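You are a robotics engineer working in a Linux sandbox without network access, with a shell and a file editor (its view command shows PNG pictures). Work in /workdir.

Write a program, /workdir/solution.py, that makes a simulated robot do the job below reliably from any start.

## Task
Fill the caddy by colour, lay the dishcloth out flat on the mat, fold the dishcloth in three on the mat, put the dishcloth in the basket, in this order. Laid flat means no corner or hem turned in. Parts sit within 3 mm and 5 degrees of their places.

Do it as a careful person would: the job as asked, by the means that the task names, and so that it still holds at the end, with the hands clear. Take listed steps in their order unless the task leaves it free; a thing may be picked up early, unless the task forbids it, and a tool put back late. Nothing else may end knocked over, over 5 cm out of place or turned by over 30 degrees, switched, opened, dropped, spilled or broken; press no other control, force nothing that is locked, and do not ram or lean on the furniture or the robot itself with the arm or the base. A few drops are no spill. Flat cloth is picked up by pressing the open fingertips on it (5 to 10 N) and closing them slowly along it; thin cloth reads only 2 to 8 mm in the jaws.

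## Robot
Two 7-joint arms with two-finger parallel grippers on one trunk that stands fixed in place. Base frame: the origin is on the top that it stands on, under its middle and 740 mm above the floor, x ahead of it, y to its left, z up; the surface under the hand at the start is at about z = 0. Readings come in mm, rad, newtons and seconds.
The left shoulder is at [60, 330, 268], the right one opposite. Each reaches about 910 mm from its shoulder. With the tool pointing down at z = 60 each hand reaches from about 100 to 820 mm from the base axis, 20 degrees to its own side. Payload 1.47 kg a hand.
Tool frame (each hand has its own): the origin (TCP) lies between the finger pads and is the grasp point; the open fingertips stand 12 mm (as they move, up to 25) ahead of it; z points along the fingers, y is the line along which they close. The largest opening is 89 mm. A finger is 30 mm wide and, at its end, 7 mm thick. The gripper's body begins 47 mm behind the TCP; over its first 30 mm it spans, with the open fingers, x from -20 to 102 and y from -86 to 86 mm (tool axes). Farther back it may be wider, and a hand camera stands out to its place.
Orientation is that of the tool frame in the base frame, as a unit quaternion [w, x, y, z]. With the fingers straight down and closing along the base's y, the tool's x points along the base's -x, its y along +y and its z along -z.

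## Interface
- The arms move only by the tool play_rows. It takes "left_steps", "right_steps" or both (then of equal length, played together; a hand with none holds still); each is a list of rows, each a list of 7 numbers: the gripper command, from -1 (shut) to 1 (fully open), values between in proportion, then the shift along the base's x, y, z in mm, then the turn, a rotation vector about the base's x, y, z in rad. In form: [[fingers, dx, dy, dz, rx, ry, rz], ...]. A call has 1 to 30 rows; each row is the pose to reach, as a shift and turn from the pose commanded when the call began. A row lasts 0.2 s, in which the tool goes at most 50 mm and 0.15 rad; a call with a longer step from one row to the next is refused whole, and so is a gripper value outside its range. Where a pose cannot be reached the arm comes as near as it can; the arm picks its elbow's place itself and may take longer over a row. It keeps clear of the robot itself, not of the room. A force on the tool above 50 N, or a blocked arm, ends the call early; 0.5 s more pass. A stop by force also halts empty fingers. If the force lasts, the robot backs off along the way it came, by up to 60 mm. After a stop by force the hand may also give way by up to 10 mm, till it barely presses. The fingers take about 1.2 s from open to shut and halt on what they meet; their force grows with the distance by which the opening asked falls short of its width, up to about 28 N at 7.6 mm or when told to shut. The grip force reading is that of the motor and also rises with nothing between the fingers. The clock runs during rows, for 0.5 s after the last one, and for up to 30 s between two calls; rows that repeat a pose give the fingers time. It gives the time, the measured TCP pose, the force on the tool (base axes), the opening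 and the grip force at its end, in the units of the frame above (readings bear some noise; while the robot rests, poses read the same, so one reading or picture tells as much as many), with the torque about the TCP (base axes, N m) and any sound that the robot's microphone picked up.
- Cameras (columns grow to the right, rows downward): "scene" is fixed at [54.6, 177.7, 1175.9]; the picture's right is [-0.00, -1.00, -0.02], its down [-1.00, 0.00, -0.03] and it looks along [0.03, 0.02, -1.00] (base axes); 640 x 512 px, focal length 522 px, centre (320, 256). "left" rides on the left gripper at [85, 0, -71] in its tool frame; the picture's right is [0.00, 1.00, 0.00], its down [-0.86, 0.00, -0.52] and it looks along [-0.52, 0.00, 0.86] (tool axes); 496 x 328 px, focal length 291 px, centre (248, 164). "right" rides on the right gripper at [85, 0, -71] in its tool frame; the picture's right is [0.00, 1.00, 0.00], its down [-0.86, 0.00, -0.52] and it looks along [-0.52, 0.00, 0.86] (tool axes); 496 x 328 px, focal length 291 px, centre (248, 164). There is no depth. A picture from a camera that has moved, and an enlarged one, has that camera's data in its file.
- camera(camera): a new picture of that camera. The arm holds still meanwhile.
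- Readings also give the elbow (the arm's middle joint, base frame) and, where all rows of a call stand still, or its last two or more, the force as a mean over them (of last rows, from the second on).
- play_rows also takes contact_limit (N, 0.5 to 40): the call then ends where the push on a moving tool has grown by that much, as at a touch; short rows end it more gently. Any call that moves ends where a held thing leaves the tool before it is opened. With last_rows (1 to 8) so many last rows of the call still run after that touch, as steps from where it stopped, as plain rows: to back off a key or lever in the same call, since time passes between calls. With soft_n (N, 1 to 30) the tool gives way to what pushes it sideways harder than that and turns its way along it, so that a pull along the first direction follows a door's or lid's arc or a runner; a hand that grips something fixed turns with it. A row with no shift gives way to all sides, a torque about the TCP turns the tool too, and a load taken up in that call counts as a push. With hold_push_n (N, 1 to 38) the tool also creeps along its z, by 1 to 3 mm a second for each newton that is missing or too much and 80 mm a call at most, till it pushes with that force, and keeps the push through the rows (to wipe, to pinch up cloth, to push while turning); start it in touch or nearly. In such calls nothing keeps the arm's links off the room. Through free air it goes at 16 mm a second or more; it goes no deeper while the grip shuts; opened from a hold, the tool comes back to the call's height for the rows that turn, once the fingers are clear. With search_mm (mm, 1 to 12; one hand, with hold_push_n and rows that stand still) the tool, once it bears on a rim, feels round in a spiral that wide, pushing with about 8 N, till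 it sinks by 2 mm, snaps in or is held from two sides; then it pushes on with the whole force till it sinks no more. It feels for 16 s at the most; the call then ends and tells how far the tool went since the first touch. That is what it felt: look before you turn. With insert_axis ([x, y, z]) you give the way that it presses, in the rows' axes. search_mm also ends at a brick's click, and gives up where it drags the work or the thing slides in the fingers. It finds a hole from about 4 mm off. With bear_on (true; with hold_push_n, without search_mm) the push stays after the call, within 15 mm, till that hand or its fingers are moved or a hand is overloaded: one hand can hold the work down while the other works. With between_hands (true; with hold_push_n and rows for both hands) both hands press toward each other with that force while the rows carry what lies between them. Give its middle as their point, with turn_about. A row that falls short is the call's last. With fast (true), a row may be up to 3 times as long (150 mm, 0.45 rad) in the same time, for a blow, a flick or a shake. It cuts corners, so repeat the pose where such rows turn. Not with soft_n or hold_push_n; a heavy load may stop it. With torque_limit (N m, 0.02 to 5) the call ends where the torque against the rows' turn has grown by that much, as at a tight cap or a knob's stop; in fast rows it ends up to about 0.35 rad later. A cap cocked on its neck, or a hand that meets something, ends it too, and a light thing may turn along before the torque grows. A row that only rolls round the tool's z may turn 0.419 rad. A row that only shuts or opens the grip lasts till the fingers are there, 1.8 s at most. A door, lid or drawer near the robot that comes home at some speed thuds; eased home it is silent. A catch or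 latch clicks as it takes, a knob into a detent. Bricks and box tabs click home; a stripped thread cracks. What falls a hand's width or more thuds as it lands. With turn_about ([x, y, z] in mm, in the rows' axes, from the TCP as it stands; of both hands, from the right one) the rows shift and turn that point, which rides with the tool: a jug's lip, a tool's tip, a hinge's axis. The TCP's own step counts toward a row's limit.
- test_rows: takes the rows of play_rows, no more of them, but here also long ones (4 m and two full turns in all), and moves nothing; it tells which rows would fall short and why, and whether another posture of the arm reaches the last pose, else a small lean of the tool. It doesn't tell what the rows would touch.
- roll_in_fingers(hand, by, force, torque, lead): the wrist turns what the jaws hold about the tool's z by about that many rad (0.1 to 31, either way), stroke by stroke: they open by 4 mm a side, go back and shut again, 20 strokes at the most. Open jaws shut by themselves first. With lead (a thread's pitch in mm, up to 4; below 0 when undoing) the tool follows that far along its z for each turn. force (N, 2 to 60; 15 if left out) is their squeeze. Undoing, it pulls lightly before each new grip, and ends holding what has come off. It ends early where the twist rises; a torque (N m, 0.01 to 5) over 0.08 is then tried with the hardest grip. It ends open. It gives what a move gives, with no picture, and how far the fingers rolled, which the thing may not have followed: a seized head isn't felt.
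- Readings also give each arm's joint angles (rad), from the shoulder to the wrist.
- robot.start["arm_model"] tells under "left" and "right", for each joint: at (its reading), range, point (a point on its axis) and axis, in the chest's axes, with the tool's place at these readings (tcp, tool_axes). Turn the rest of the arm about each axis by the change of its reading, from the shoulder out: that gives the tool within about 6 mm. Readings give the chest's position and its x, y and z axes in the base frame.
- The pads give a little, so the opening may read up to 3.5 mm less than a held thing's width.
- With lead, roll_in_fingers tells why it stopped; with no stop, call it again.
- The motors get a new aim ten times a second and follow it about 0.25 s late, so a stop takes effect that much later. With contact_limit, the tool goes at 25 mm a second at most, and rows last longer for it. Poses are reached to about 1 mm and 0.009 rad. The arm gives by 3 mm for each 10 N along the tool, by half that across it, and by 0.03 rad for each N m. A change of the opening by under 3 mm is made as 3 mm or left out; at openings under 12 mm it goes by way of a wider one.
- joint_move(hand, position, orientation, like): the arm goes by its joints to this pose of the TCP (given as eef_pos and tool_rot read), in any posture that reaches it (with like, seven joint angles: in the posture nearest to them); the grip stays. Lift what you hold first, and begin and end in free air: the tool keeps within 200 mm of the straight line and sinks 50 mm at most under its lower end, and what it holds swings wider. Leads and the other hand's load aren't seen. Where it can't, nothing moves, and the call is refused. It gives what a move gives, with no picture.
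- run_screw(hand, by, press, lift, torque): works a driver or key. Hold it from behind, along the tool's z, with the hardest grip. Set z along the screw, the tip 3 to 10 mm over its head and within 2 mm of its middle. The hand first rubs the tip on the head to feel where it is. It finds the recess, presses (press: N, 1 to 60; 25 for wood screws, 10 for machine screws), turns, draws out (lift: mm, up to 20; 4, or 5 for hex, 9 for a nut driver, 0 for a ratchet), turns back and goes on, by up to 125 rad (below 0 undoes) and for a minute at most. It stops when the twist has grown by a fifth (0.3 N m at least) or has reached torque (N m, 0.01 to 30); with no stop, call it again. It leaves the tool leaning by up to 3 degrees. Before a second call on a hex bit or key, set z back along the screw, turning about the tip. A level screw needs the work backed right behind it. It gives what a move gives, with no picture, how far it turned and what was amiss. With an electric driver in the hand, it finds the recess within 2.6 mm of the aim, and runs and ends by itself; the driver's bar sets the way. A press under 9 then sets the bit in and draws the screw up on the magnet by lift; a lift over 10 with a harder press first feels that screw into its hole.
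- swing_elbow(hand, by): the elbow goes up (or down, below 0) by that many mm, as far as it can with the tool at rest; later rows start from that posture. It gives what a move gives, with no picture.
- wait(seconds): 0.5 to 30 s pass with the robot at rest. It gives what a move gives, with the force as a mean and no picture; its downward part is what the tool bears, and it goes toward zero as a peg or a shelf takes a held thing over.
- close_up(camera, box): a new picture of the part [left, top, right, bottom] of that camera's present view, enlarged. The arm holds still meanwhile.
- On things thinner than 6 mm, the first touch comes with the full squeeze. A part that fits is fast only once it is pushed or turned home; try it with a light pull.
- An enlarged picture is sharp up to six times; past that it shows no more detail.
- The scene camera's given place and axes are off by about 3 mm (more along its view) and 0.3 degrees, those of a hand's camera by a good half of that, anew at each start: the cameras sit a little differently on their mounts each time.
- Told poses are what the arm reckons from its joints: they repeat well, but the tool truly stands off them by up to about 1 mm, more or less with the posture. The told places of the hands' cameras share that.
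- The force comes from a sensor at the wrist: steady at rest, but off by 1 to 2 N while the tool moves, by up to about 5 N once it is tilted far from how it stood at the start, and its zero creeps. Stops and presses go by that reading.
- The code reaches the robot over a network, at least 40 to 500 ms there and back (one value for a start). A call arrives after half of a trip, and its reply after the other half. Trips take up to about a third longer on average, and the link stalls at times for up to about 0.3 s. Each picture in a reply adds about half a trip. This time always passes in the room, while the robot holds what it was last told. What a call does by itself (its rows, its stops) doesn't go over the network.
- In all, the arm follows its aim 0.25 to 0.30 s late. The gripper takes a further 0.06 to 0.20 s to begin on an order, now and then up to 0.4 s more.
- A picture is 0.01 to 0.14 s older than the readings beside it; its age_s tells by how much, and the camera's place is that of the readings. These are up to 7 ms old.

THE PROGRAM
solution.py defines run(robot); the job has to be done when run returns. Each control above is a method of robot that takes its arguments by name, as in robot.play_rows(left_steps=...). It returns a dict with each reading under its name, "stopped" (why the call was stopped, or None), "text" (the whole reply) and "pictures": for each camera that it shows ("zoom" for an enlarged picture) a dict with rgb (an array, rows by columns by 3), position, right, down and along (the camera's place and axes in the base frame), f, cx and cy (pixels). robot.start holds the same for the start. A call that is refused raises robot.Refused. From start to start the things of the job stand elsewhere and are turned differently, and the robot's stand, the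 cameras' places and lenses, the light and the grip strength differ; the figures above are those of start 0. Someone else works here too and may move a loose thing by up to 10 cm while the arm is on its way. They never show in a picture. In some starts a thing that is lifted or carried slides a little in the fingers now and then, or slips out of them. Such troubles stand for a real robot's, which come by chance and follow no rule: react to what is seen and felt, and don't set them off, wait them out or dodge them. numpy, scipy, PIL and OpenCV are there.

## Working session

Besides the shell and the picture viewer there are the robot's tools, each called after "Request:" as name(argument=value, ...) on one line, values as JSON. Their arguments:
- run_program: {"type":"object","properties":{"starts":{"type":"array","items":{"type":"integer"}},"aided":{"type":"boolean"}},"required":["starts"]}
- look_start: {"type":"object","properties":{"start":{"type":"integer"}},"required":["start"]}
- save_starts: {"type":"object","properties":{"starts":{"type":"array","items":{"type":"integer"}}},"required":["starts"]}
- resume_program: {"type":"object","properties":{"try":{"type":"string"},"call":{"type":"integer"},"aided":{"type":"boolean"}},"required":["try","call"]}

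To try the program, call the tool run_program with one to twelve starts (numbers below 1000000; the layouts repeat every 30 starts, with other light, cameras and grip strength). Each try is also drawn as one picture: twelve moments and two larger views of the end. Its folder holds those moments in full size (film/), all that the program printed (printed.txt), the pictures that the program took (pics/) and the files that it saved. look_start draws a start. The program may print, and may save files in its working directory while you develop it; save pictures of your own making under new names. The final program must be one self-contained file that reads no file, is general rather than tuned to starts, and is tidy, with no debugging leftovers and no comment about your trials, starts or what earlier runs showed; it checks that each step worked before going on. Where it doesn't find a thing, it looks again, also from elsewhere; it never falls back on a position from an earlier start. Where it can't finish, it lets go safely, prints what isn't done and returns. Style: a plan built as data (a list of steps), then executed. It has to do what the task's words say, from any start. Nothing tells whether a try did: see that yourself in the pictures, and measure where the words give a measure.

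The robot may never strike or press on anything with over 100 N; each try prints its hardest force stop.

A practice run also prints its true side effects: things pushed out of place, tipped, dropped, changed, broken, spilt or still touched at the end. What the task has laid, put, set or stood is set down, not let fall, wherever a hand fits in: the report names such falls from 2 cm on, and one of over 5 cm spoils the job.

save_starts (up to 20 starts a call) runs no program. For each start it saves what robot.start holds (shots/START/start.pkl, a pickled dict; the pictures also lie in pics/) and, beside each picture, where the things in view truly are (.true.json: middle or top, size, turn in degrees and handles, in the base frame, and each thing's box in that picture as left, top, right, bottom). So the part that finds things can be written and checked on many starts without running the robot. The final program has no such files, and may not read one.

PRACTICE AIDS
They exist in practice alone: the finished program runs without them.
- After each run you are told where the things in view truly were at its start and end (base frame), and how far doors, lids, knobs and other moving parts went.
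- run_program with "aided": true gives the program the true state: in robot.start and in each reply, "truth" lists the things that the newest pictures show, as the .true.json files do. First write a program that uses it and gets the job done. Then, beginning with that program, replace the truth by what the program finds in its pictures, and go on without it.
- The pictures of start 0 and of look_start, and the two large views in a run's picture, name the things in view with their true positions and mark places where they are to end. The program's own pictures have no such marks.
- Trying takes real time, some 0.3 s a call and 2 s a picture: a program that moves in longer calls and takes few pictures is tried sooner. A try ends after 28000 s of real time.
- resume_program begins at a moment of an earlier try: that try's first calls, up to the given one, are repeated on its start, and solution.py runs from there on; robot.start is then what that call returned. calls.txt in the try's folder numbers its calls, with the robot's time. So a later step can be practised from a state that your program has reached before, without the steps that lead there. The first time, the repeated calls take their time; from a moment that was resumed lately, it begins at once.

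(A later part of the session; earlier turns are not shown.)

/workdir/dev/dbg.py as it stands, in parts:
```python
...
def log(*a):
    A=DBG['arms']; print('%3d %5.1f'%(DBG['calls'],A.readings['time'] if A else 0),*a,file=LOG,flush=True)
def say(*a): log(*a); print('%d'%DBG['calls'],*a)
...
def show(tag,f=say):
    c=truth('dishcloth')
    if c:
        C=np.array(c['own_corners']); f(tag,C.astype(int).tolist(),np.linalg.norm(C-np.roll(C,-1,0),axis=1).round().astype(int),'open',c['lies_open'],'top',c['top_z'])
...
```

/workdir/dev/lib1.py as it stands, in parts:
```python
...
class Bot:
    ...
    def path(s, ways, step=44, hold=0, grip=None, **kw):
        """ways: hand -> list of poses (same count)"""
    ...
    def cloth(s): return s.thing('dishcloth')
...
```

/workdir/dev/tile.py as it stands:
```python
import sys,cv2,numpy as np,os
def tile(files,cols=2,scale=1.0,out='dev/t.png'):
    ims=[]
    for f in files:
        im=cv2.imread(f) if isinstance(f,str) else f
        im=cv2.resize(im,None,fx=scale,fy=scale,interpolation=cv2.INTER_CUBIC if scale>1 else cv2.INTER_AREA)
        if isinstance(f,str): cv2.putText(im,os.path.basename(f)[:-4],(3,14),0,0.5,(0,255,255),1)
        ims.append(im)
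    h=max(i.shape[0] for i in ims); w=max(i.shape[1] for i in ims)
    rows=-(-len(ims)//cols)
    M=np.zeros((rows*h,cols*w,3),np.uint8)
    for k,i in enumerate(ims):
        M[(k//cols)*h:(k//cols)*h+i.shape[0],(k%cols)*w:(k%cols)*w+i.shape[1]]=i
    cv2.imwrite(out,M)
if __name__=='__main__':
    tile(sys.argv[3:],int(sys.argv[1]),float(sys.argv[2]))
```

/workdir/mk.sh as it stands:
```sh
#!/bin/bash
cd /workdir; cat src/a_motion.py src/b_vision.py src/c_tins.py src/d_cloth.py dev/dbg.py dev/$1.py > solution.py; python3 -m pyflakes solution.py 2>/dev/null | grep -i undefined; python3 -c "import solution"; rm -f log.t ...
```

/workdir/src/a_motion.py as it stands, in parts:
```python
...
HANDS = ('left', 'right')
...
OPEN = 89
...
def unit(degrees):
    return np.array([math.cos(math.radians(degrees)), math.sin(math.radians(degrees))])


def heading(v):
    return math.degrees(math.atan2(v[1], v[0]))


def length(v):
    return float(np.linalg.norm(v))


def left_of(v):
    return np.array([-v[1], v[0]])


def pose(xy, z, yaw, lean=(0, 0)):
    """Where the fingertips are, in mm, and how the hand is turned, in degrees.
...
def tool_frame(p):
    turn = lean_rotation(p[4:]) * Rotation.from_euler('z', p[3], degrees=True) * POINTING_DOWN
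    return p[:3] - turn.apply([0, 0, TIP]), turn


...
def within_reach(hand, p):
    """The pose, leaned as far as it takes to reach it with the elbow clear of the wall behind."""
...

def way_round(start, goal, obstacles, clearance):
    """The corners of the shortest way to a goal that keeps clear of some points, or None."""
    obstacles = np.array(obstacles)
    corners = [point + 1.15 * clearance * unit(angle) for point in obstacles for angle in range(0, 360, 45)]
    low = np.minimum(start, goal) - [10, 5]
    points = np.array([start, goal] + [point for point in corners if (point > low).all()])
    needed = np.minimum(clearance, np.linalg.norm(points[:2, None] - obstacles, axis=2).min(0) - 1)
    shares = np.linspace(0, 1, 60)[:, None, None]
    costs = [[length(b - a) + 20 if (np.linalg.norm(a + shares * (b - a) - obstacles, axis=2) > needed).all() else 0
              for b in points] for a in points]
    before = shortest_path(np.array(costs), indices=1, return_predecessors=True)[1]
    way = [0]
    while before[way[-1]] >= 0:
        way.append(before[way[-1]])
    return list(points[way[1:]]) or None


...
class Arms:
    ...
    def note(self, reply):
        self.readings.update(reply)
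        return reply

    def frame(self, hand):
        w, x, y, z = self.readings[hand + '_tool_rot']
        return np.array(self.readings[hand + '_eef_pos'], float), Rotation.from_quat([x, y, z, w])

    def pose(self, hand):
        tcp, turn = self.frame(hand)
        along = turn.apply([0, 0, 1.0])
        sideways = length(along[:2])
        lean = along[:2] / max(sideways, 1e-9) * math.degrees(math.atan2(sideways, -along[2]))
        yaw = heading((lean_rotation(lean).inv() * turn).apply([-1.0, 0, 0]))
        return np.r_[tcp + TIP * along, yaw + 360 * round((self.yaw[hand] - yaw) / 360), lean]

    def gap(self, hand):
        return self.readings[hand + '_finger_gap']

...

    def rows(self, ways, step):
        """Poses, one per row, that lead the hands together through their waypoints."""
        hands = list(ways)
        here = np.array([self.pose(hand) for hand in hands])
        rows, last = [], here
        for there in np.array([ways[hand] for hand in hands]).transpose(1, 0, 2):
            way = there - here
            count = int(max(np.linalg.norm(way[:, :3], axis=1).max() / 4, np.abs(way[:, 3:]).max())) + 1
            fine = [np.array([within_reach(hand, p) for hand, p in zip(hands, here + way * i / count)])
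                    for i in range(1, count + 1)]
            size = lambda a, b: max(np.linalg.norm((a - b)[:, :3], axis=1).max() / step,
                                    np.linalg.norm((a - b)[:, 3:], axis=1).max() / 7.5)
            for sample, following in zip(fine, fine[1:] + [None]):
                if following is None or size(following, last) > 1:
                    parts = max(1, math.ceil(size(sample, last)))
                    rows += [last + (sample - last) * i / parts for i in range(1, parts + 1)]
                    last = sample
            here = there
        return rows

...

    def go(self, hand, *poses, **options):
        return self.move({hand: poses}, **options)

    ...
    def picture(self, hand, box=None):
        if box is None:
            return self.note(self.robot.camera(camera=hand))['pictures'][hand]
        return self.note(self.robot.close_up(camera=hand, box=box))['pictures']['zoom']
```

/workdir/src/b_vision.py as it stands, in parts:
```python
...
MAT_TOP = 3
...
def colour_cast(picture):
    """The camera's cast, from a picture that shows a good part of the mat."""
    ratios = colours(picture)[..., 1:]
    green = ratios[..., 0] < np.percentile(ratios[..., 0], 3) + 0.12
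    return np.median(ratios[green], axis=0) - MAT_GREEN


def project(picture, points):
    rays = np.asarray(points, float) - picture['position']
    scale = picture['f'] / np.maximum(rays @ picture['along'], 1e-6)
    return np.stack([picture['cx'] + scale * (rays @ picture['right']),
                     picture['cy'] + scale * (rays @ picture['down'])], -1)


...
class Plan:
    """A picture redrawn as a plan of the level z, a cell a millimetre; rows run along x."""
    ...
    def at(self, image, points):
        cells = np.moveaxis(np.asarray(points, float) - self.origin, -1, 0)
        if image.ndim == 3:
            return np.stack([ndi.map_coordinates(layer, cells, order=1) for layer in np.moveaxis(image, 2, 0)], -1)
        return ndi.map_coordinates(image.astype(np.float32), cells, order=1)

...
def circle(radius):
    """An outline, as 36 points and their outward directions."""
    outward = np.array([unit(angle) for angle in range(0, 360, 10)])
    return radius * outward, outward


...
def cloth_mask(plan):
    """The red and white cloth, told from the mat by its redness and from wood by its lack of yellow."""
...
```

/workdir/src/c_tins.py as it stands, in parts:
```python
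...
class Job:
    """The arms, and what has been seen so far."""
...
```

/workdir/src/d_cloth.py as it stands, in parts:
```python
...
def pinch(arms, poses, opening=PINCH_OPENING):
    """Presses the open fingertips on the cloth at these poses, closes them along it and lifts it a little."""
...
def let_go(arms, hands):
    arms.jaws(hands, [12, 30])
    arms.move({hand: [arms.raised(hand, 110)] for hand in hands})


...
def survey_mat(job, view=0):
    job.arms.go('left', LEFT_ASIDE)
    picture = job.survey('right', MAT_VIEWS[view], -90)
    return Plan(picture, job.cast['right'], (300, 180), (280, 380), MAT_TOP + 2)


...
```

Request:
run_program(starts=[0,1,2,3,4,5,6,7], aided=true)

```text
start 0: the program ran to its end; ended at 200 s after 100 calls; force stops 0; side effects: none; picture: runs/028_start0/film.png
truly, at the start (base frame, mm): mint tin middle [223.0, -126.0, 36.0], turned 129.0 degrees; assam tin middle [440.0, -123.0, 36.0], turned 40.0 degrees; rooibos tin middle [100.0, -140.0, 36.0], turned 160.0 degrees; camomile tin middle [358.0, -137.0, 36.0], turned 84.0 degrees; jasmine tin middle [293.0, -125.0, 36.0], turned 100.0 degrees; dishcloth middle [304.0, 585.0, 23.0], its own corners [[164.0, 529.0, 9.0], [412.0, 515.0, 13.0], [444.0, 644.0, 9.0], [193.0, 675.0, 9.0]], 32% lying open; mat top [280.0, 180.0, 3.0], turned 90.0 degrees; cloth basket top [278.0, 593.0, 8.0], turned 80.0 degrees; basket middle [278.0, 593.0, 21.0], turned 80.0 degrees; tea caddy middle [295.0, -225.0, 14.0], turned 90.0 degrees
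truly, at the end (base frame, mm): mint tin middle [223.0, -126.0, 36.0], turned 129.0 degrees; assam tin middle [440.0, -123.0, 36.0], turned 40.0 degrees; rooibos tin middle [100.0, -140.0, 36.0], turned 160.0 degrees; camomile tin middle [358.0, -137.0, 36.0], turned 84.0 degrees; jasmine tin middle [293.0, -125.0, 36.0], turned 100.0 degrees; dishcloth middle [312.0, 174.0, 5.0], its own corners [[455.0, 390.0, 4.0], [448.0, -27.0, 5.0], [229.0, -32.0, 9.0], [229.0, 377.0, 6.0]], 87% lying open; mat top [280.0, 180.0, 3.0], turned 90.0 degrees; basket middle [278.0, 592.0, 21.0], turned 80.0 degrees
45 rel 0 open 1.0 L,R: [(292, 14, 4), (287, 14, 8)] hem 412 x 166 459
73 rel 3 open 0.99 L,R: [(281, 17, 4), (285, 17, 4)] hem 403 x 184 468
100 rel 6 open 0.87 L,R: [(226, 6, 4), (219, 9, 5)] hem 409 x 229 455

start 1: the program ran to its end; ended at 216 s after 101 calls; force stops 0; side effects: none; picture: runs/028_start1/film.png
truly, at the start (base frame, mm): mint tin middle [225.0, -135.0, 36.0], turned 129.0 degrees; assam tin middle [433.0, -124.0, 36.0], turned 53.0 degrees; rooibos tin middle [91.0, -122.0, 36.0], turned 154.0 degrees; camomile tin middle [355.0, -127.0, 36.0], turned 84.0 degrees; jasmine tin middle [290.0, -114.0, 36.0], turned 96.0 degrees; dishcloth middle [280.0, 585.0, 23.0], its own corners [[148.0, 512.0, 9.0], [396.0, 528.0, 13.0], [411.0, 660.0, 9.0], [159.0, 660.0, 9.0]], 32% lying open; mat top [280.0, 180.0, 3.0], turned 90.0 degrees; cloth basket top [254.0, 589.0, 8.0], turned 87.0 degrees; basket middle [254.0, 589.0, 21.0], turned 87.0 degrees; tea caddy middle [295.0, -225.0, 14.0], turned 90.0 degrees
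truly, at the end (base frame, mm): mint tin middle [225.0, -135.0, 36.0], turned 129.0 degrees; assam tin middle [433.0, -124.0, 36.0], turned 53.0 degrees; rooibos tin middle [91.0, -122.0, 36.0], turned 154.0 degrees; camomile tin middle [355.0, -127.0, 36.0], turned 84.0 degrees; jasmine tin middle [290.0, -114.0, 36.0], turned 96.0 degrees; dishcloth middle [315.0, 174.0, 4.0], its own corners [[462.0, 395.0, 4.0], [463.0, -26.0, 6.0], [182.0, -36.0, 17.0], [172.0, 376.0, 14.0]], 100% lying open; mat top [280.0, 180.0, 3.0], turned 90.0 degrees; cloth basket top [254.0, 587.0, 8.0], turned 87.0 degrees; basket middle [254.0, 587.0, 21.0], turned 87.0 degrees
46 rel 1 open 1.0 L,R: [(285, 21, 4), (285, 15, 12)] hem 410 x 180 466
74 rel 4 open 1.0 L,R: [(288, 17, 4), (283, 17, 4)] hem 414 x 174 466
101 rel 7 open 1.0 L,R: [(291, 14, 4), (281, 17, 6)] hem 412 x 172 463

start 2: the program ran to its end; ended at 232 s after 109 calls; force stops 0; side effects: none; picture: runs/028_start2/film.png
truly, at the start (base frame, mm): mint tin middle [222.0, -125.0, 36.0], turned 125.0 degrees; assam tin middle [437.0, -134.0, 36.0], turned 47.0 degrees; rooibos tin middle [99.0, -135.0, 36.0], turned 158.0 degrees; camomile tin middle [365.0, -145.0, 36.0], turned 90.0 degrees; jasmine tin middle [291.0, -129.0, 36.0], turned 105.0 degrees; dishcloth middle [264.0, 593.0, 23.0], its own corners [[139.0, 510.0, 9.0], [384.0, 547.0, 13.0], [388.0, 680.0, 9.0], [137.0, 658.0, 9.0]], 32% lying open; cloth basket top [237.0, 595.0, 8.0], turned 92.0 degrees; basket middle [237.0, 595.0, 21.0], turned 92.0 degrees; tea caddy middle [295.0, -225.0, 14.0], turned 90.0 degrees
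truly, at the end (base frame, mm): mint tin middle [222.0, -125.0, 36.0], turned 125.0 degrees; assam tin middle [437.0, -134.0, 36.0], turned 47.0 degrees; rooibos tin middle [99.0, -135.0, 36.0], turned 158.0 degrees; camomile tin middle [365.0, -145.0, 36.0], turned 90.0 degrees; jasmine tin middle [291.0, -129.0, 36.0], turned 105.0 degrees; dishcloth middle [314.0, 174.0, 5.0], its own corners [[456.0, 394.0, 4.0], [450.0, -17.0, 13.0], [212.0, -37.0, 10.0], [221.0, 374.0, 6.0]], 90% lying open; mat top [280.0, 180.0, 3.0], turned 90.0 degrees; cloth basket top [237.0, 588.0, 8.0], turned 93.0 degrees; basket middle [237.0, 588.0, 21.0], turned 93.0 degrees
38 WALL left 1 [ 191.   364.2   49.3 -270.9  -19.1  -13.6]
38 STOP stopped in row 5 (left hand): the arm was blocked (forearm on something outside); the commanded pose is now th
46 rel 2 open 1.0 L,R: [(280, 21, 4), (282, 16, 11)] hem 408 x 181 469
82 rel 5 open 1.0 L,R: [(277, 18, 4), (286, 4, 4)] hem 404 x 168 466
109 rel 0 open 0.9 L,R: [(236, 6, 4), (239, 10, 13)] hem 411 x 212 456

start 3: the program ran to its end; ended at 222 s after 108 calls; force stops 0; side effects: none; picture: runs/028_start3/film.png
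truly, at the start (base frame, mm): mint tin middle [222.0, -125.0, 36.0], turned 125.0 degrees; assam tin middle [451.0, -119.0, 36.0], turned 44.0 degrees; rooibos tin middle [102.0, -137.0, 36.0], turned 159.0 degrees; camomile tin middle [365.0, -124.0, 36.0], turned 72.0 degrees; jasmine tin middle [294.0, -116.0, 36.0], turned 90.0 degrees; dishcloth middle [298.0, 605.0, 23.0], its own corners [[174.0, 520.0, 9.0], [419.0, 561.0, 13.0], [421.0, 694.0, 9.0], [170.0, 668.0, 9.0]], 32% lying open; mat top [280.0, 180.0, 3.0], turned 90.0 degrees; cloth basket top [271.0, 607.0, 8.0], turned 93.0 degrees; basket middle [271.0, 607.0, 21.0], turned 93.0 degrees; tea caddy middle [295.0, -225.0, 14.0], turned 90.0 degrees
truly, at the end (base frame, mm): mint tin middle [222.0, -125.0, 36.0], turned 125.0 degrees; assam tin middle [451.0, -119.0, 36.0], turned 44.0 degrees; rooibos tin middle [102.0, -137.0, 36.0], turned 159.0 degrees; camomile tin middle [365.0, -124.0, 36.0], turned 72.0 degrees; jasmine tin middle [294.0, -116.0, 36.0], turned 90.0 degrees; dishcloth middle [320.0, 174.0, 4.0], its own corners [[465.0, 395.0, 7.0], [466.0, -24.0, 5.0], [186.0, -37.0, 19.0], [179.0, 374.0, 17.0]], 100% lying open; mat top [280.0, 180.0, 3.0], turned 90.0 degrees; cloth basket top [271.0, 607.0, 8.0], turned 93.0 degrees; basket middle [271.0, 607.0, 21.0], turned 93.0 degrees
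53 rel 3 open 0.76 L,R: [(104, 6, 2), (276, 15, 9)] hem 418 x 190 450
80 rel 6 open 0.98 L,R: [(283, 13, 5), (286, 17, 4)] hem 405 x 167 461
108 rel 1 open 1.0 L,R: [(287, 17, 7), (280, 19, 5)] hem 411 x 179 466

start 4: the program ran to its end; ended at 243 s after 106 calls; force stops 0; side effects: pressed on wally- with the arm or base; picture: runs/028_start4/film.png
truly, at the start (base frame, mm): mint tin middle [225.0, -129.0, 36.0], turned 122.0 degrees; assam tin middle [441.0, -131.0, 36.0], turned 35.0 degrees; rooibos tin middle [132.0, -139.0, 36.0], turned 164.0 degrees; camomile tin middle [373.0, -130.0, 36.0], turned 74.0 degrees; jasmine tin middle [311.0, -120.0, 36.0], turned 96.0 degrees; dishcloth middle [286.0, 562.0, 23.0], its own corners [[160.0, 481.0, 9.0], [406.0, 513.0, 13.0], [412.0, 646.0, 9.0], [161.0, 629.0, 9.0]], 32% lying open; mat top [280.0, 180.0, 3.0], turned 90.0 degrees; cloth basket top [260.0, 565.0, 8.0], turned 91.0 degrees; basket middle [260.0, 565.0, 21.0], turned 91.0 degrees; tea caddy middle [295.0, -225.0, 14.0], turned 90.0 degrees
truly, at the end (base frame, mm): mint tin middle [225.0, -129.0, 36.0], turned 122.0 degrees; assam tin middle [441.0, -131.0, 36.0], turned 35.0 degrees; rooibos tin middle [132.0, -139.0, 36.0], turned 164.0 degrees; camomile tin middle [373.0, -130.0, 36.0], turned 74.0 degrees; jasmine tin middle [311.0, -120.0, 36.0], turned 96.0 degrees; dishcloth middle [314.0, 169.0, 4.0], its own corners [[463.0, 386.0, 5.0], [457.0, -30.0, 4.0], [175.0, -37.0, 16.0], [184.0, 370.0, 21.0]], 100% lying open; mat top [280.0, 180.0, 3.0], turned 90.0 degrees; cloth basket top [260.0, 565.0, 8.0], turned 91.0 degrees; basket middle [260.0, 565.0, 21.0], turned 91.0 degrees
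48 rel 4 open 0.74 L,R: [(105, 7, 4), (266, 31, 4)] hem 402 x 196 445
78 rel 7 open 0.99 L,R: [(287, 15, 4), (282, 13, 4)] hem 400 x 170 468
98 WALL left -17 [ 173.9  363.4   48.2 -270.2  -15.2  -12.2]
98 STOP stopped in row 6 (left hand): the arm was blocked (forearm on something outside); the commanded pose is now th
106 rel 2 open 1.0 L,R: [(279, 21, 5), (282, 16, 4)] hem 407 x 175 463

start 5: the program ran to its end; ended at 210 s after 100 calls; force stops 0; side effects: none; picture: runs/028_start5/film.png
truly, at the start (base frame, mm): mint tin middle [222.0, -122.0, 36.0], turned 128.0 degrees; assam tin middle [435.0, -123.0, 36.0], turned 44.0 degrees; rooibos tin middle [113.0, -135.0, 36.0], turned 165.0 degrees; camomile tin middle [361.0, -123.0, 36.0], turned 69.0 degrees; jasmine tin middle [288.0, -120.0, 36.0], turned 89.0 degrees; dishcloth middle [225.0, 587.0, 23.0], its own corners [[100.0, 503.0, 9.0], [345.0, 540.0, 13.0], [349.0, 674.0, 9.0], [98.0, 652.0, 9.0]], 32% lying open; mat top [280.0, 180.0, 3.0], turned 90.0 degrees; cloth basket top [198.0, 589.0, 8.0], turned 92.0 degrees; basket middle [198.0, 589.0, 21.0], turned 92.0 degrees; tea caddy middle [295.0, -225.0, 14.0], turned 90.0 degrees
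truly, at the end (base frame, mm): mint tin middle [222.0, -122.0, 36.0], turned 128.0 degrees; assam tin middle [435.0, -123.0, 36.0], turned 44.0 degrees; rooibos tin middle [113.0, -135.0, 36.0], turned 165.0 degrees; camomile tin middle [361.0, -123.0, 36.0], turned 69.0 degrees; jasmine tin middle [288.0, -120.0, 36.0], turned 89.0 degrees; dishcloth middle [317.0, 174.0, 5.0], its own corners [[467.0, 393.0, 4.0], [456.0, -28.0, 6.0], [177.0, -30.0, 15.0], [178.0, 373.0, 15.0]], 97% lying open; mat top [280.0, 180.0, 3.0], turned 90.0 degrees; cloth basket top [199.0, 582.0, 8.0], turned 93.0 degrees; basket middle [199.0, 582.0, 21.0], turned 93.0 degrees
45 rel 5 open 0.99 L,R: [(281, 18, 4), (284, 16, 9)] hem 408 x 185 470
72 rel 0 open 1.0 L,R: [(285, 20, 4), (287, 15, 4)] hem 413 x 169 460
100 rel 3 open 0.97 L,R: [(290, 15, 4), (279, 15, 6)] hem 403 x 177 467

start 6: the program ran to its end; ended at 72 s after 39 calls; force stops 0; side effects: none; picture: runs/028_start6/film.png
truly, at the start (base frame, mm): mint tin middle [222.0, -125.0, 36.0], turned 125.0 degrees; assam tin middle [445.0, -128.0, 36.0], turned 51.0 degrees; rooibos tin middle [139.0, -134.0, 36.0], turned 157.0 degrees; camomile tin middle [369.0, -125.0, 36.0], turned 65.0 degrees; jasmine tin middle [293.0, -134.0, 36.0], turned 101.0 degrees; dishcloth middle [253.0, 607.0, 23.0], its own corners [[153.0, 495.0, 9.0], [382.0, 591.0, 13.0], [353.0, 721.0, 9.0], [115.0, 638.0, 9.0]], 32% lying open; cloth basket top [227.0, 602.0, 8.0], turned 106.0 degrees; basket middle [227.0, 602.0, 21.0], turned 106.0 degrees; tea caddy middle [295.0, -225.0, 14.0], turned 90.0 degrees
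truly, at the end (base frame, mm): mint tin middle [222.0, -125.0, 36.0], turned 125.0 degrees; rooibos tin middle [139.0, -134.0, 36.0], turned 157.0 degrees; jasmine tin middle [293.0, -134.0, 36.0], turned 101.0 degrees; dishcloth middle [255.0, 465.0, 26.0], its own corners [[152.0, 493.0, 9.0], [332.0, 294.0, 19.0], [378.0, 377.0, 4.0], [181.0, 646.0, 9.0]], 42% lying open; mat top [280.0, 180.0, 3.0], turned 90.0 degrees; basket middle [227.0, 602.0, 21.0], turned 106.0 degrees
35 a corner of the cloth could not be pinched
EXC Refused('row 1 steps farther than a row can; nothing moved') [('move', 177), ('call', 67), ('_answer', 53)]

start 7: the program ran to its end; ended at 222 s after 100 calls; force stops 0; side effects: pressed on wally- with the arm or base; picture: runs/028_start7/film.png
truly, at the start (base frame, mm): mint tin middle [222.0, -125.0, 36.0], turned 125.0 degrees; assam tin middle [440.0, -130.0, 36.0], turned 47.0 degrees; rooibos tin middle [104.0, -138.0, 36.0], turned -179.0 degrees; camomile tin middle [371.0, -134.0, 36.0], turned 77.0 degrees; jasmine tin middle [311.0, -125.0, 36.0], turned 92.0 degrees; dishcloth middle [308.0, 573.0, 23.0], its own corners [[173.0, 508.0, 9.0], [421.0, 510.0, 13.0], [444.0, 641.0, 9.0], [192.0, 655.0, 9.0]], 32% lying open; mat top [280.0, 180.0, 3.0], turned 90.0 degrees; cloth basket top [282.0, 579.0, 8.0], turned 84.0 degrees; basket middle [282.0, 579.0, 21.0], turned 84.0 degrees
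truly, at the end (base frame, mm): mint tin middle [222.0, -125.0, 36.0], turned 125.0 degrees; assam tin middle [440.0, -130.0, 36.0], turned 47.0 degrees; rooibos tin middle [104.0, -138.0, 36.0], turned -179.0 degrees; camomile tin middle [371.0, -134.0, 36.0], turned 77.0 degrees; jasmine tin middle [311.0, -125.0, 36.0], turned 92.0 degrees; dishcloth middle [323.0, 174.0, 4.0], its own corners [[470.0, 395.0, 4.0], [469.0, -21.0, 4.0], [193.0, -35.0, 19.0], [185.0, 376.0, 16.0]], 100% lying open; mat top [280.0, 180.0, 3.0], turned 90.0 degrees; cloth basket top [282.0, 579.0, 8.0], turned 84.0 degrees; basket middle [282.0, 579.0, 21.0], turned 84.0 degrees
45 rel 7 open 1.0 L,R: [(291, 12, 4), (278, 21, 5)] hem 411 x 169 464
65 WALL left 3 [ 186.3  361.2   47.5 -270.3  -15.7  -11.5]
65 STOP stopped in row 4 (left hand): the arm was blocked (forearm on something outside); the commanded pose is now th
73 rel 2 open 1.0 L,R: [(280, 20, 4), (279, 13, 4)] hem 400 x 185 467
100 rel 5 open 1.0 L,R: [(286, 16, 4), (276, 19, 4)] hem 411 x 185 470
```

```bash
cd /workdir; python3 dev/tile.py 4 0.68 runs/028_start1/*lay_?.png runs/028_start5/*lay_?.png; grep -v pic runs/028_start6/log.txt | cut -c1-140 | sed -n 5,45p
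```

```text
  6  10.5 jaws left [360.9 599.   10.3  16.2  -0.    0.2] F [ 0.8 -0.2  1.6] gap 39.6 {'hold_push_n': 7}
  7  14.3 jaws left [362.2 600.3  10.2  16.2   0.3   0.4] F [0.1 0.5 6.1] gap 2.4 {'hold_push_n': 7}
  8  15.8 move left [361.6 598.5  19.1  16.1   0.2   0.1] F [-0.2 -0.1 -0.2] gap 2.4
  9  16.8 move left [361.1 598.1  29.4  16.1   0.2   0.1] F [-0.4  0.   0.1] gap 2.4
 10  21.1 STOP stopped in row 19 (left hand): the held thing left the tool; the commanded pose is now the measured one
 10  21.1 move left [236.8 124.4  53.1 -62.9  -0.6   0.8] F [-0.1 -0.1  0. ] gap 0.0
 11  22.7 jaws left [236.9 124.3  53.2 -62.9  -0.7   0.7] F [-0.5  0.2 -0.2] gap 30.0 
 12  24.1 move left [237.1 124.3 163.  -63.   -6.5   7.8] F [-0.1 -0.1  0. ] gap 30.0
 13  28.0 move left [ 380.2  559.5  220.3 -139.6    0.2    0.4] F [-0.3 -0.3  0.1] gap 30.0
 14  32.4 move right [320.4 156.5 413.9 -89.8   0.2  31.3] F [ 0.  -0.1  0.1] gap 88.8
 16  35.7 move right [ 301.4  318.8  150.4 -104.6    1.6    4.9] F [ 0.2 -0.2 -0.5] gap 46.4
 17  35.7 corner [315. 297.] [322. 298.] 71.90991101149919 [322.2 311.6]
 18  37.4 move right [ 308.1  316.9   13.9 -108.4    0.8    1.4] F [ 0.2 -0.4  0.4] gap 46.4
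 19  38.8 jaws right [ 308.4  317.1    2.6 -108.4    0.7    1.5] F [-0.2 -1.2  3.4] gap 46.4 {'hold_push_n': 7}
 20  42.1 jaws right [ 305.3  319.9    4.2 -108.4    0.1    2. ] F [-3.5  1.   6.1] gap 10.0 {'hold_push_n': 7}
 21  43.5 move right [ 308.4  316.7   11.2 -108.6    0.5    1.6] F [ 0.2  0.1 -0.3] gap 9.6
 22  44.5 move right [ 308.4  316.9   21.2 -108.6    0.4    1.6] F [ 0.  -0.2 -0.3] gap 9.6
 23  50.2 move left [ 341.9  467.3  149.6 -285.1   -2.    -0.8] F [-0.2 -0.1  0.1] gap 46.0
 24  50.2 corner [363. 479.] [349. 558.] 30.46619539662528 [345.4 538.5]
 25  52.6 move left [ 324.1  564.6  150.1 -329.3   -0.1   -0.1] F [-0.2  0.1  0. ] gap 46.0
 26  52.6 corner [349. 558.] [374. 408.] 13.096571837250337 [360.4 409. ]
 27  54.3 move left [ 352.9  420.5  150.7 -347.1   -3.1   -0.9] F [-0.2  0.   0.1] gap 46.0
 28  54.3 corner [374. 408.] [392. 378.] 5.856114121249256 [379.4 373.7]
 29  56.6 move left [ 379.4  389.    17.4 -354.7   -1.1   -0.3] F [2.9 0.3 9.4] gap 46.0
 30  58.0 jaws left [ 379.6  388.7   18.7 -354.7   -0.9   -0.3] F [3.6 1.4 7.9] gap 46.0 {'hold_push_n': 7}
 31  61.5 jaws left [ 379.5  388.7   19.8 -354.8   -0.7   -0.5] F [4.2 1.1 6.9] gap 0.0 {'hold_push_n': 7}
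 32  62.9 move left [ 379.2  389.9   29.5 -354.5   -0.8   -0.5] F [5.5 1.9 0.6] gap 0.0
 33  63.8 move left [ 378.4  389.    38.5 -354.5   -0.8   -0.6] F [ 5.5  1.5 -3. ] gap 0.0
 34  65.4 jaws left [ 378.4  389.3   38.4 -354.6   -0.6   -0.4] F [ 6.   1.4 -2.7] gap 30.0 
 35  66.7 move left [ 376.8  389.2  149.  -354.3    0.1   -0.1] F [-0.1  0.  -0.3] gap 30.0
 35  66.7 a corner of the cloth could not be pinched
 36  68.7 jaws left [ 376.9  389.2  148.9 -354.3    0.1   -0.1] F [-0.1  0.  -0.2] gap 30.0 
 36  68.7 jaws right [ 308.4  317.    21.4 -108.6    0.5    1.6] F [-0.1  0.1 -0.3] gap 30.0 
 37  69.9 move left [ 377.2  388.6  258.7 -354.4    0.2   -0.1] F [-0.1 -0.4 -0.1] gap 30.0
 37  69.9 move right [ 308.4  316.   130.3 -108.5    1.9    4. ] F [ 0.2 -0.1 -0.1] gap 30.0
 38  71.6 Traceback (most recent call last):
  File "solution.py", line 853, in run
    try: f(robot)
         ~^^^^^^^
  File "solution.py", line 895, in run
    plan=survey_mat(job); brief('rel %d'%rel)
```

View /workdir/dev/t.png

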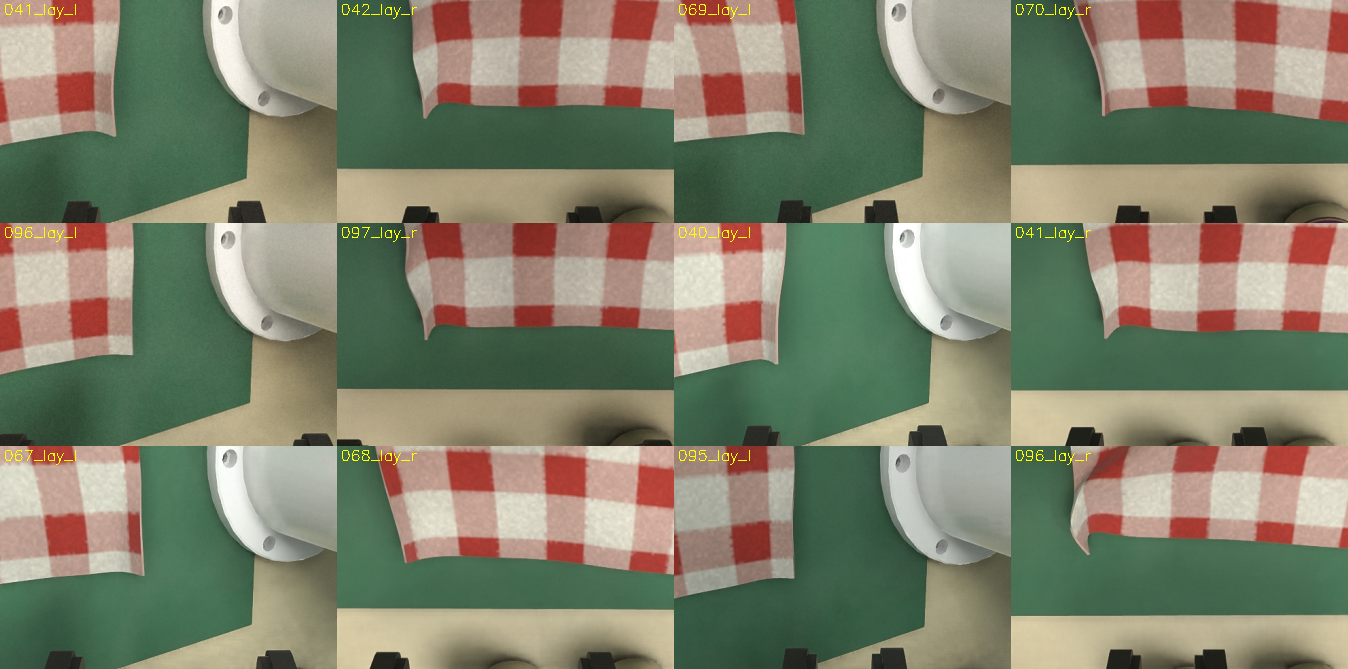

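```bash
cd /workdir; python3 - <<'EOF'
s=open('src/a_motion.py').read()
old=s[s.index("    def rows(self, ways, step):"):s.index("    def go(self")]
new='''    def poses(self, hands):
        return np.array([self.pose(hand) for hand in hands])

    def rows(self, ways, step):
        """Poses, one per row and hand, that lead the hands together through their waypoints."""
        here = self.poses(ways)
        rows = [here]
        for there in np.array(list(ways.values())).transpose(1, 0, 2):
            fine = [np.array([within_reach(hand, p) for hand, p in zip(ways, sample)])
                    for sample in np.linspace(here, there, max(rows_between(here, there, 4, 1), 1) + 1)[1:]]
            for sample, following in zip(fine, fine[1:] + [None]):
                if following is None or rows_between(rows[-1], following, step) > 1:
                    rows += list(np.linspace(rows[-1], sample, max(rows_between(rows[-1], sample, step), 1) + 1)[1:])
            here = there
        return rows[1:]

    def move(self, ways, step=44, opening=None, rest=0, **options):
        """Takes each hand through its list of poses. Returns why it stopped early, or None."""
        rows = self.rows(ways, step)
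        rows += rows[-1:] * rest
        if opening is not None:
            self.opening.update(dict.fromkeys(ways, opening))
        while rows:
            here = self.poses(ways)
            lead = list(np.linspace(here, rows[0], rows_between(here, rows[0], 47, 8) + 1)[1:-1])[:20]
            batch, rows = lead + rows[:30 - len(lead)], rows[30 - len(lead):]
            steps = {}
            for i, hand in enumerate(ways):
                tcp, turn = self.frame(hand)
                steps[hand + '_steps'] = [
                    [2 * self.opening[hand] / OPEN - 1, *(p - tcp).tolist(), *(r * turn.inv()).as_rotvec().tolist()]
                    for p, r in (tool_frame(row[i]) for row in batch)]
                self.yaw[hand] = batch[len(batch) // 2][i][3]
            stopped = self.note(self.robot.play_rows(**steps, **options))['stopped']
            self.yaw.update({hand: self.pose(hand)[3] for hand in ways})
            if stopped:
                return stopped
        return None

'''
s=s.replace(old,new)
s=s.replace('''def way_round(''','''def rows_between(first, second, mm, degrees=7.5):
    """How many rows of at most so many mm and degrees lead from some poses to others."""
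    way = second - first
    return math.ceil(max(np.linalg.norm(way[:, :3], axis=1).max() / mm, np.linalg.norm(way[:, 3:], axis=1).max() / degrees))


def way_round(''')
open('src/a_motion.py','w').write(s)
s=open('src/b_vision.py').read()
s+='''

def rectangle(plan, mask):
    """The cloth's corners as a box would have them: near right, far right, far left, near left."""
    points = plan.xy[mask]
    angle = (cv2.minAreaRect(points.astype(np.float32))[2] + 45) % 90 - 45
    return np.array([points[np.argmax(points @ unit(angle + diagonal))] for diagonal in (-135, -45, 45, 135)])


def edge_point(plan, mask, near, inward):
    """Where a line that runs inward through a point first meets the cloth."""
    line = near + np.arange(-25.0, 40)[:, None] * inward
    return line[np.argmax(plan.at(mask, line) > 0.5)]
'''
open('src/b_vision.py','w').write(s)
EOF
cat > dev/x2.py <<'EOF'
def fold(job,plan,inside=20,h=60,end=10,s=280):
    arms=job.arms; mask=cloth_mask(plan)
    nr,fr,fl,nl=rectangle(plan,mask); log('rect',nr,fr,fl,nl)
    along=(nl+fl-nr-fr)/length(nl+fl-nr-fr); out=-left_of(along); yaw=heading(out)-180
    right=np.mean([edge_point(plan,mask,nr+(fr-nr)*k,along) for k in (.2,.5,.8)],axis=0)
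    left=np.mean([edge_point(plan,mask,nl+(fl-nl)*k,-along) for k in (.2,.5,.8)],axis=0)
    L=(left-right)@along; line=right+along*L*s/420; half=length(fr-nr)/2
    grips={hand:edge_point(plan,mask,line+side*half*out,-side*out)-side*inside*out for hand,side in (('left',1),('right',-1))}
    log('L',L,grips)
    arms.go('right',pose(grips['right']+[0,-120],200,yaw),opening=40)
    arms.move({hand:[pose(p,130,yaw)] for hand,p in grips.items()},opening=40)
    ok=pinch(arms,{hand:pose(p,MAT_TOP+3,yaw) for hand,p in grips.items()})
    say('gaps',arms.gap('left'),arms.gap('right')); arms.picture('left'); show('pinched')
    if ok:
        D=L*s/420-20-end
        arms.move({hand:[pose(p-along*d,z,yaw) for d,z in ((60,h),(D-60,h),(D,14))] for hand,p in grips.items()},step=15)
        arms.picture('left')
    let_go(arms,HANDS)
@guarded
def run(robot):
    job=Job(robot); arms=job.arms
    plan=survey_mat(job); show('flat')
    fold(job,plan)
    arms.go('right',pose((300,-150),250,-150))
    plan=survey_mat(job); show('folded'); m=cloth_mask(plan); say(cv2.minAreaRect(plan.xy[m].astype(np.float32))[1],m.sum())
    arms.picture('right',[170,170,370,302])
EOF
./mk.sh x2
```

```text
(no output)
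```

Request:
resume_program(try="028_start5", call=45, aided=true)

```text
start 5: the program ran to its end; ended at 129 s after 18 calls; force stops 0; side effects: none; picture: runs/029_start5/film.png
truly, at the start (base frame, mm): mint tin middle [222.0, -122.0, 36.0], turned 128.0 degrees; assam tin middle [435.0, -123.0, 36.0], turned 44.0 degrees; rooibos tin middle [113.0, -135.0, 36.0], turned 165.0 degrees; camomile tin middle [361.0, -123.0, 36.0], turned 69.0 degrees; jasmine tin middle [288.0, -120.0, 36.0], turned 89.0 degrees; dishcloth middle [225.0, 587.0, 23.0], its own corners [[100.0, 503.0, 9.0], [345.0, 540.0, 13.0], [349.0, 674.0, 9.0], [98.0, 652.0, 9.0]], 32% lying open; mat top [280.0, 180.0, 3.0], turned 90.0 degrees; cloth basket top [198.0, 589.0, 8.0], turned 92.0 degrees; basket middle [198.0, 589.0, 21.0], turned 92.0 degrees; tea caddy middle [295.0, -225.0, 14.0], turned 90.0 degrees
truly, at the end (base frame, mm): mint tin middle [222.0, -122.0, 36.0], turned 128.0 degrees; assam tin middle [435.0, -123.0, 36.0], turned 44.0 degrees; rooibos tin middle [113.0, -135.0, 36.0], turned 165.0 degrees; camomile tin middle [361.0, -123.0, 36.0], turned 69.0 degrees; jasmine tin middle [288.0, -120.0, 36.0], turned 89.0 degrees; dishcloth middle [323.0, 176.0, 5.0], its own corners [[468.0, 392.0, 4.0], [468.0, -20.0, 9.0], [178.0, -25.0, 12.0], [181.0, 359.0, 16.0]], 97% lying open; mat top [280.0, 180.0, 3.0], turned 90.0 degrees; cloth basket top [199.0, 582.0, 8.0], turned 93.0 degrees; basket middle [199.0, 582.0, 21.0], turned 93.0 degrees
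3 flat [[470, 394, 4], [469, -25, 9], [185, -34, 16], [190, 374, 18]] [419 284 408 281] open 0.99 top 18.0
10 gaps 0.0 2.4
11 pinched [[468, 392, 4], [468, -20, 9], [178, -25, 11], [182, 359, 16]] [412 290 384 288] open 0.97 top 35.0
17 folded [[468, 392, 4], [468, -20, 9], [178, -25, 12], [181, 359, 16]] [412 290 384 289] open 0.97 top 26.0
17 (303.7216796875, 423.60150146484375) 119490
```

```bash
cd /workdir; grep -v pic runs/029_start5/log.txt | cut -c1-160; python3 dev/tile.py 3 0.9 runs/029_start5/0*.png
```

```text
  1  96.5 move left [ 379.1  560.   219.6 -140.1   -0.1    0.1] F [-0.1  0.  -0.2] gap 29.6
  2  97.4 move right [319.7 156.6 413.9 -89.9  -0.1  30.9] F [ 0.  -0.1  0.2] gap 88.8
  3  97.4 flat [[470, 394, 4], [469, -25, 9], [185, -34, 16], [190, 374, 18]] [419 284 408 281] open 0.99 top 18.0
  3  97.4 rect [180. -35.] [466. -20.] [465. 394.] [182. 378.]
  3  97.4 L 414.83363563068355 {'left': array([440.5, 244.9]), 'right': array([191.1, 245.2])}
  4 101.3 move right [ 190.9  125.4  199.8 -180.    -0.1   -0.2] F [0.1 0.3 0.4] gap 40.0
  5 103.7 move left [ 440.7  243.7  129.8 -179.8   -0.1   -0.2] F [-0.1 -0.3  0. ] gap 39.7
  5 103.7 move right [ 191.8  245.   129.8 -180.1   -0.1   -0.2] F [ 0.  -0.3  0.3] gap 40.0
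  6 105.3 move left [ 440.4  246.4   14.2 -180.3    0.1   -0. ] F [-0.1 -0.3  0.2] gap 39.7
  6 105.3 move right [ 191.3  244.4   14.5 -180.     0.1    0.6] F [0.  0.  0.3] gap 40.0
  7 106.7 jaws left [ 440.   245.7    4.  -180.2    0.1   -0. ] F [-1.4  0.3  3.6] gap 39.7 {'hold_push_n': 7}
  7 106.7 jaws right [ 191.   245.5    3.6 -180.     0.1    0.6] F [-0.1 -1.2  4.5] gap 40.3 {'hold_push_n': 7}
  8 115.0 jaws left [ 441.7  245.3    4.  -180.     0.3    0. ] F [-1.1 -0.3  7. ] gap 0.0 {'hold_push_n': 7}
  8 115.0 jaws right [ 191.6  245.9    4.4 -180.1    0.5    0.5] F [ 0.2 -1.8  6.1] gap 5.1 {'hold_push_n': 7}
  9 116.0 STOP stopped in row 3 (left hand): the held thing left the tool; the commanded pose is now the measured one
  9 116.0 move left [ 439.9  245.6   13.3 -180.1    0.2   -0. ] F [ 0.3 -0.1 -0.2] gap 0.0
  9 116.0 move right [ 190.9  244.3   12.8 -180.1    0.5    0.3] F [ 0.2 -0.2  0.1] gap 2.4
 10 116.9 move left [ 439.8  245.4   22.9 -180.     0.2    0.1] F [ 0.3 -0.2 -0.5] gap 0.0
 10 116.9 move right [ 191.   243.9   22.4 -180.1    0.3    0.3] F [ 0.1 -0.2 -0.1] gap 2.4
 10 116.9 gaps 0.0 2.4
 11 116.9 pinched [[468, 392, 4], [468, -20, 9], [178, -25, 11], [182, 359, 16]] [412 290 384 288] open 0.97 top 35.0
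 12 118.8 jaws left [ 440.1  245.4   22.9 -180.1    0.2    0.1] F [ 0.2 -0.4 -0.3] gap 30.1 
 12 118.8 jaws right [ 190.8  244.1   22.3 -180.1    0.3    0.3] F [ 0.1 -0.1  0. ] gap 30.4 
 13 120.0 move left [ 439.3  245.6  133.1 -180.     0.3    0. ] F [-0.3  0.1 -0.6] gap 30.1
 13 120.0 move right [ 190.3  244.4  132.5 -180.1    0.3    0.3] F [-0.1 -0.3 -0.1] gap 30.4
 14 122.7 move right [ 300.6 -150.   250.1 -150.1   -3.3   -2.2] F [ 0.  -0.1 -0.2] gap 30.4
 15 125.8 move left [ 380.9  560.   220.2 -140.1   -0.2    0.2] F [-0.1 -0.4  0. ] gap 30.1
 16 128.5 move right [319.9 157.5 414.1 -89.7  -0.1  30.7] F [ 0.3 -0.1  0.4] gap 88.8
 17 128.5 folded [[468, 392, 4], [468, -20, 9], [178, -25, 12], [181, 359, 16]] [412 290 384 289] open 0.97 top 26.0
 17 128.5 (303.7216796875, 423.60150146484375) 119490
```

View /workdir/dev/t.png

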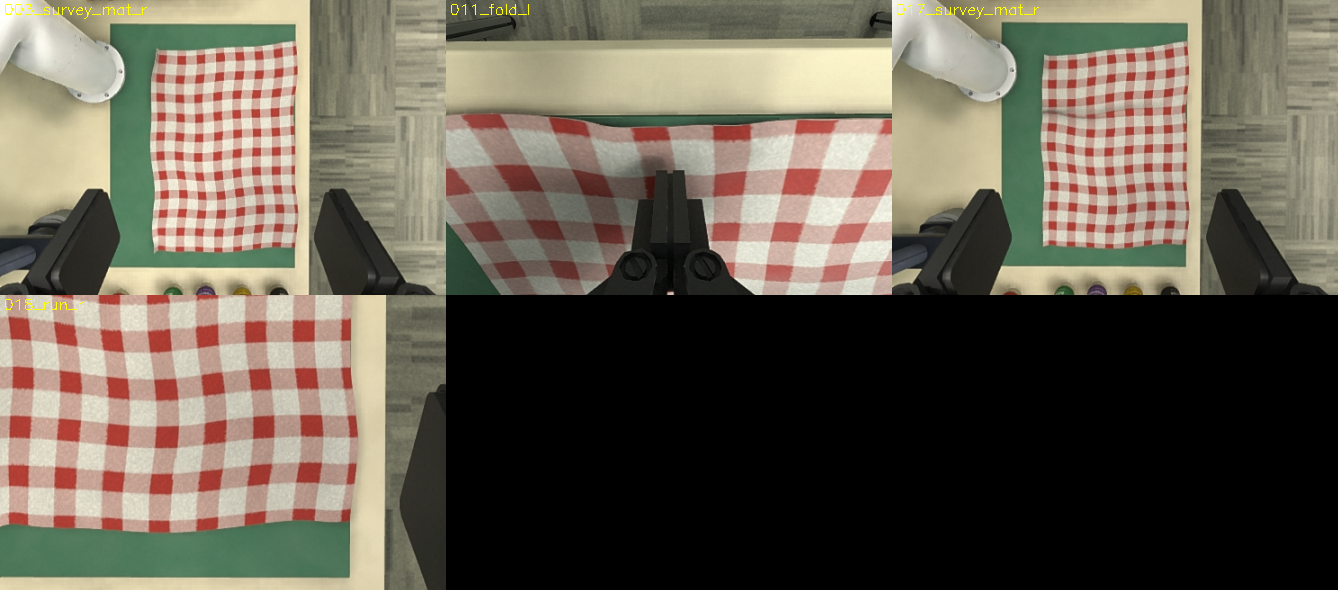

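```bash
cd /workdir; cat > dev/tc2.py <<'EOF'
import pickle,glob,time,sys
exec(open('src/a_motion.py').read()); exec(open('src/b_vision.py').read())
np.set_printoptions(precision=0,suppress=True,linewidth=220)
for f in sys.argv[1:]:
    p,t=pickle.load(open(f,'rb')); c=colour_cast(p)
    plan=Plan(p,c,(300,180),(280,380),5); m=cloth_mask(plan)
    T=[x for x in t if x['name']=='dishcloth'][0]
    if T['lies_open']<0.8: continue
    pts=plan.xy[m]; ang=(cv2.minAreaRect(pts.astype(np.float32))[2]+45)%90-45
    u,v=pts@unit(ang),pts@unit(ang+90)
    widths=[np.ptp(u[abs(v-k)<2]) for k in np.linspace(v.min()+30,v.max()-30,13)]
    lens=[np.ptp(v[abs(u-k)<2]) for k in np.linspace(u.min()+30,u.max()-30,9)]
    cut=[]
    for d in (-135,-45,45,135):
        w=pts@unit(ang+d); cut.append(int((w>w.max()-20).sum()))
    print(f[9:20],T['lies_open'],'area',m.sum(),'W',np.array([min(widths),np.median(widths),max(widths)]),'L',np.array([min(lens),np.median(lens)]),'tips',cut,[int(q[2]) for q in T['own_corners']])
EOF
python3 dev/tc2.py runs/028_start*/*survey_mat_r.pkl runs/027_start[12]/046*pkl
```

```text
start0/045_ 1.0 area 123440 W [294. 298. 301.] L [410. 412.] tips [442, 640, 435, 477] [4, 8, 14, 14]
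start0/073_ 0.99 area 121117 W [287. 292. 299.] L [408. 415.] tips [506, 524, 475, 710] [17, 17, 4, 4]
start0/100_ 0.87 area 106228 W [251. 255. 258.] L [413. 416.] tips [540, 690, 550, 488] [4, 5, 9, 6]
start1/046_ 1.0 area 123011 W [293. 295. 301.] L [409. 414.] tips [499, 555, 513, 533] [4, 12, 15, 21]
start1/074_ 1.0 area 123708 W [290. 298. 301.] L [412. 417.] tips [612, 500, 455, 499] [17, 17, 4, 4]
start1/101_ 1.0 area 124149 W [294. 298. 301.] L [411. 415.] tips [613, 595, 462, 480] [4, 6, 17, 14]
start2/046_ 1.0 area 121192 W [288. 293. 299.] L [404. 412.] tips [459, 625, 485, 516] [4, 11, 16, 21]
start2/082_ 1.0 area 121534 W [290. 293. 300.] L [408. 412.] tips [785, 500, 455, 466] [18, 4, 4, 4]
start2/109_ 0.9 area 109207 W [259. 261. 271.] L [410. 413.] tips [529, 805, 448, 494] [4, 13, 10, 6]
start3/080_ 0.98 area 120758 W [286. 292. 298.] L [409. 412.] tips [575, 539, 455, 568] [13, 17, 4, 5]
start3/108_ 1.0 area 123487 W [289. 296. 301.] L [410. 416.] tips [508, 684, 466, 473] [7, 5, 19, 17]
start4/078_ 0.99 area 118830 W [286. 291. 294.] L [405. 409.] tips [726, 536, 406, 495] [15, 13, 4, 4]
start4/106_ 1.0 area 119853 W [287. 293. 299.] L [402. 407.] tips [518, 673, 566, 668] [5, 4, 16, 21]
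start5/045_ 0.99 area 122493 W [290. 295. 300.] L [410. 414.] tips [425, 607, 535, 518] [4, 9, 16, 18]
start5/072_ 1.0 area 124383 W [294. 297. 303.] L [414. 416.] tips [584, 491, 595, 499] [20, 15, 4, 4]
start5/100_ 0.97 area 120388 W [285. 292. 299.] L [399. 412.] tips [345, 712, 531, 464] [4, 6, 15, 15]
start7/045_ 1.0 area 124681 W [290. 298. 302.] L [412. 416.] tips [456, 712, 430, 478] [4, 5, 21, 12]
start7/073_ 1.0 area 123384 W [293. 295. 300.] L [412. 418.] tips [818, 543, 508, 605] [20, 13, 4, 4]
start7/100_ 1.0 area 123654 W [289. 296. 299.] L [413. 418.] tips [593, 707, 520, 515] [4, 4, 19, 16]
start1/046_ 0.89 area 109135 W [256. 263. 269.] L [404. 413.] tips [400, 578, 520, 459] [4, 11, 30, 7]
start2/046_ 0.98 area 119910 W [263. 293. 316.] L [341. 414.] tips [584, 580, 533, 533] [-8, -17, 21, 16]
```

```bash
cd /workdir; cat > dev/tc3.py <<'EOF'
import pickle,glob,time,sys
exec(open('src/a_motion.py').read()); exec(open('src/b_vision.py').read())
sys.path.insert(0,'dev'); from tile import tile
ims=[]
for f in sys.argv[1:]:
    p,t=pickle.load(open(f,'rb')); c=colour_cast(p)
    plan=Plan(p,c,(300,180),(280,380),5); m=cloth_mask(plan)
    T=[x for x in t if x['name']=='dishcloth'][0]; C=np.array(T['own_corners'])
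    for q in rectangle(plan,m):
        g=q+np.indices((201,201)).transpose(1,2,0)*0.5-50
        px=project(p,np.dstack([g,np.full((201,201),5)])).astype(np.float32)-0.5
        im=cv2.remap(p['rgb'][...,::-1].copy(),px,None,cv2.INTER_CUBIC)
        k=np.argmin(np.linalg.norm(C[:,:2]-q,axis=1)); cv2.circle(im,tuple(int(v) for v in ((C[k,:2]-q+50)*2)[::-1]),3,(255,0,0),-1)
        cv2.putText(im,'%s c%d z%d'%(f[14:19],k,C[k,2]),(3,14),0,0.5,(0,255,255),1); ims.append(im)
tile(ims,8,0.83)
EOF
python3 dev/tc3.py runs/028_start0/045*pkl runs/028_start1/046*pkl runs/028_start2/{046,082}*pkl runs/028_start5/{045,100}*pkl runs/028_start7/{045,073}*pkl
```

```text
(no output)
```

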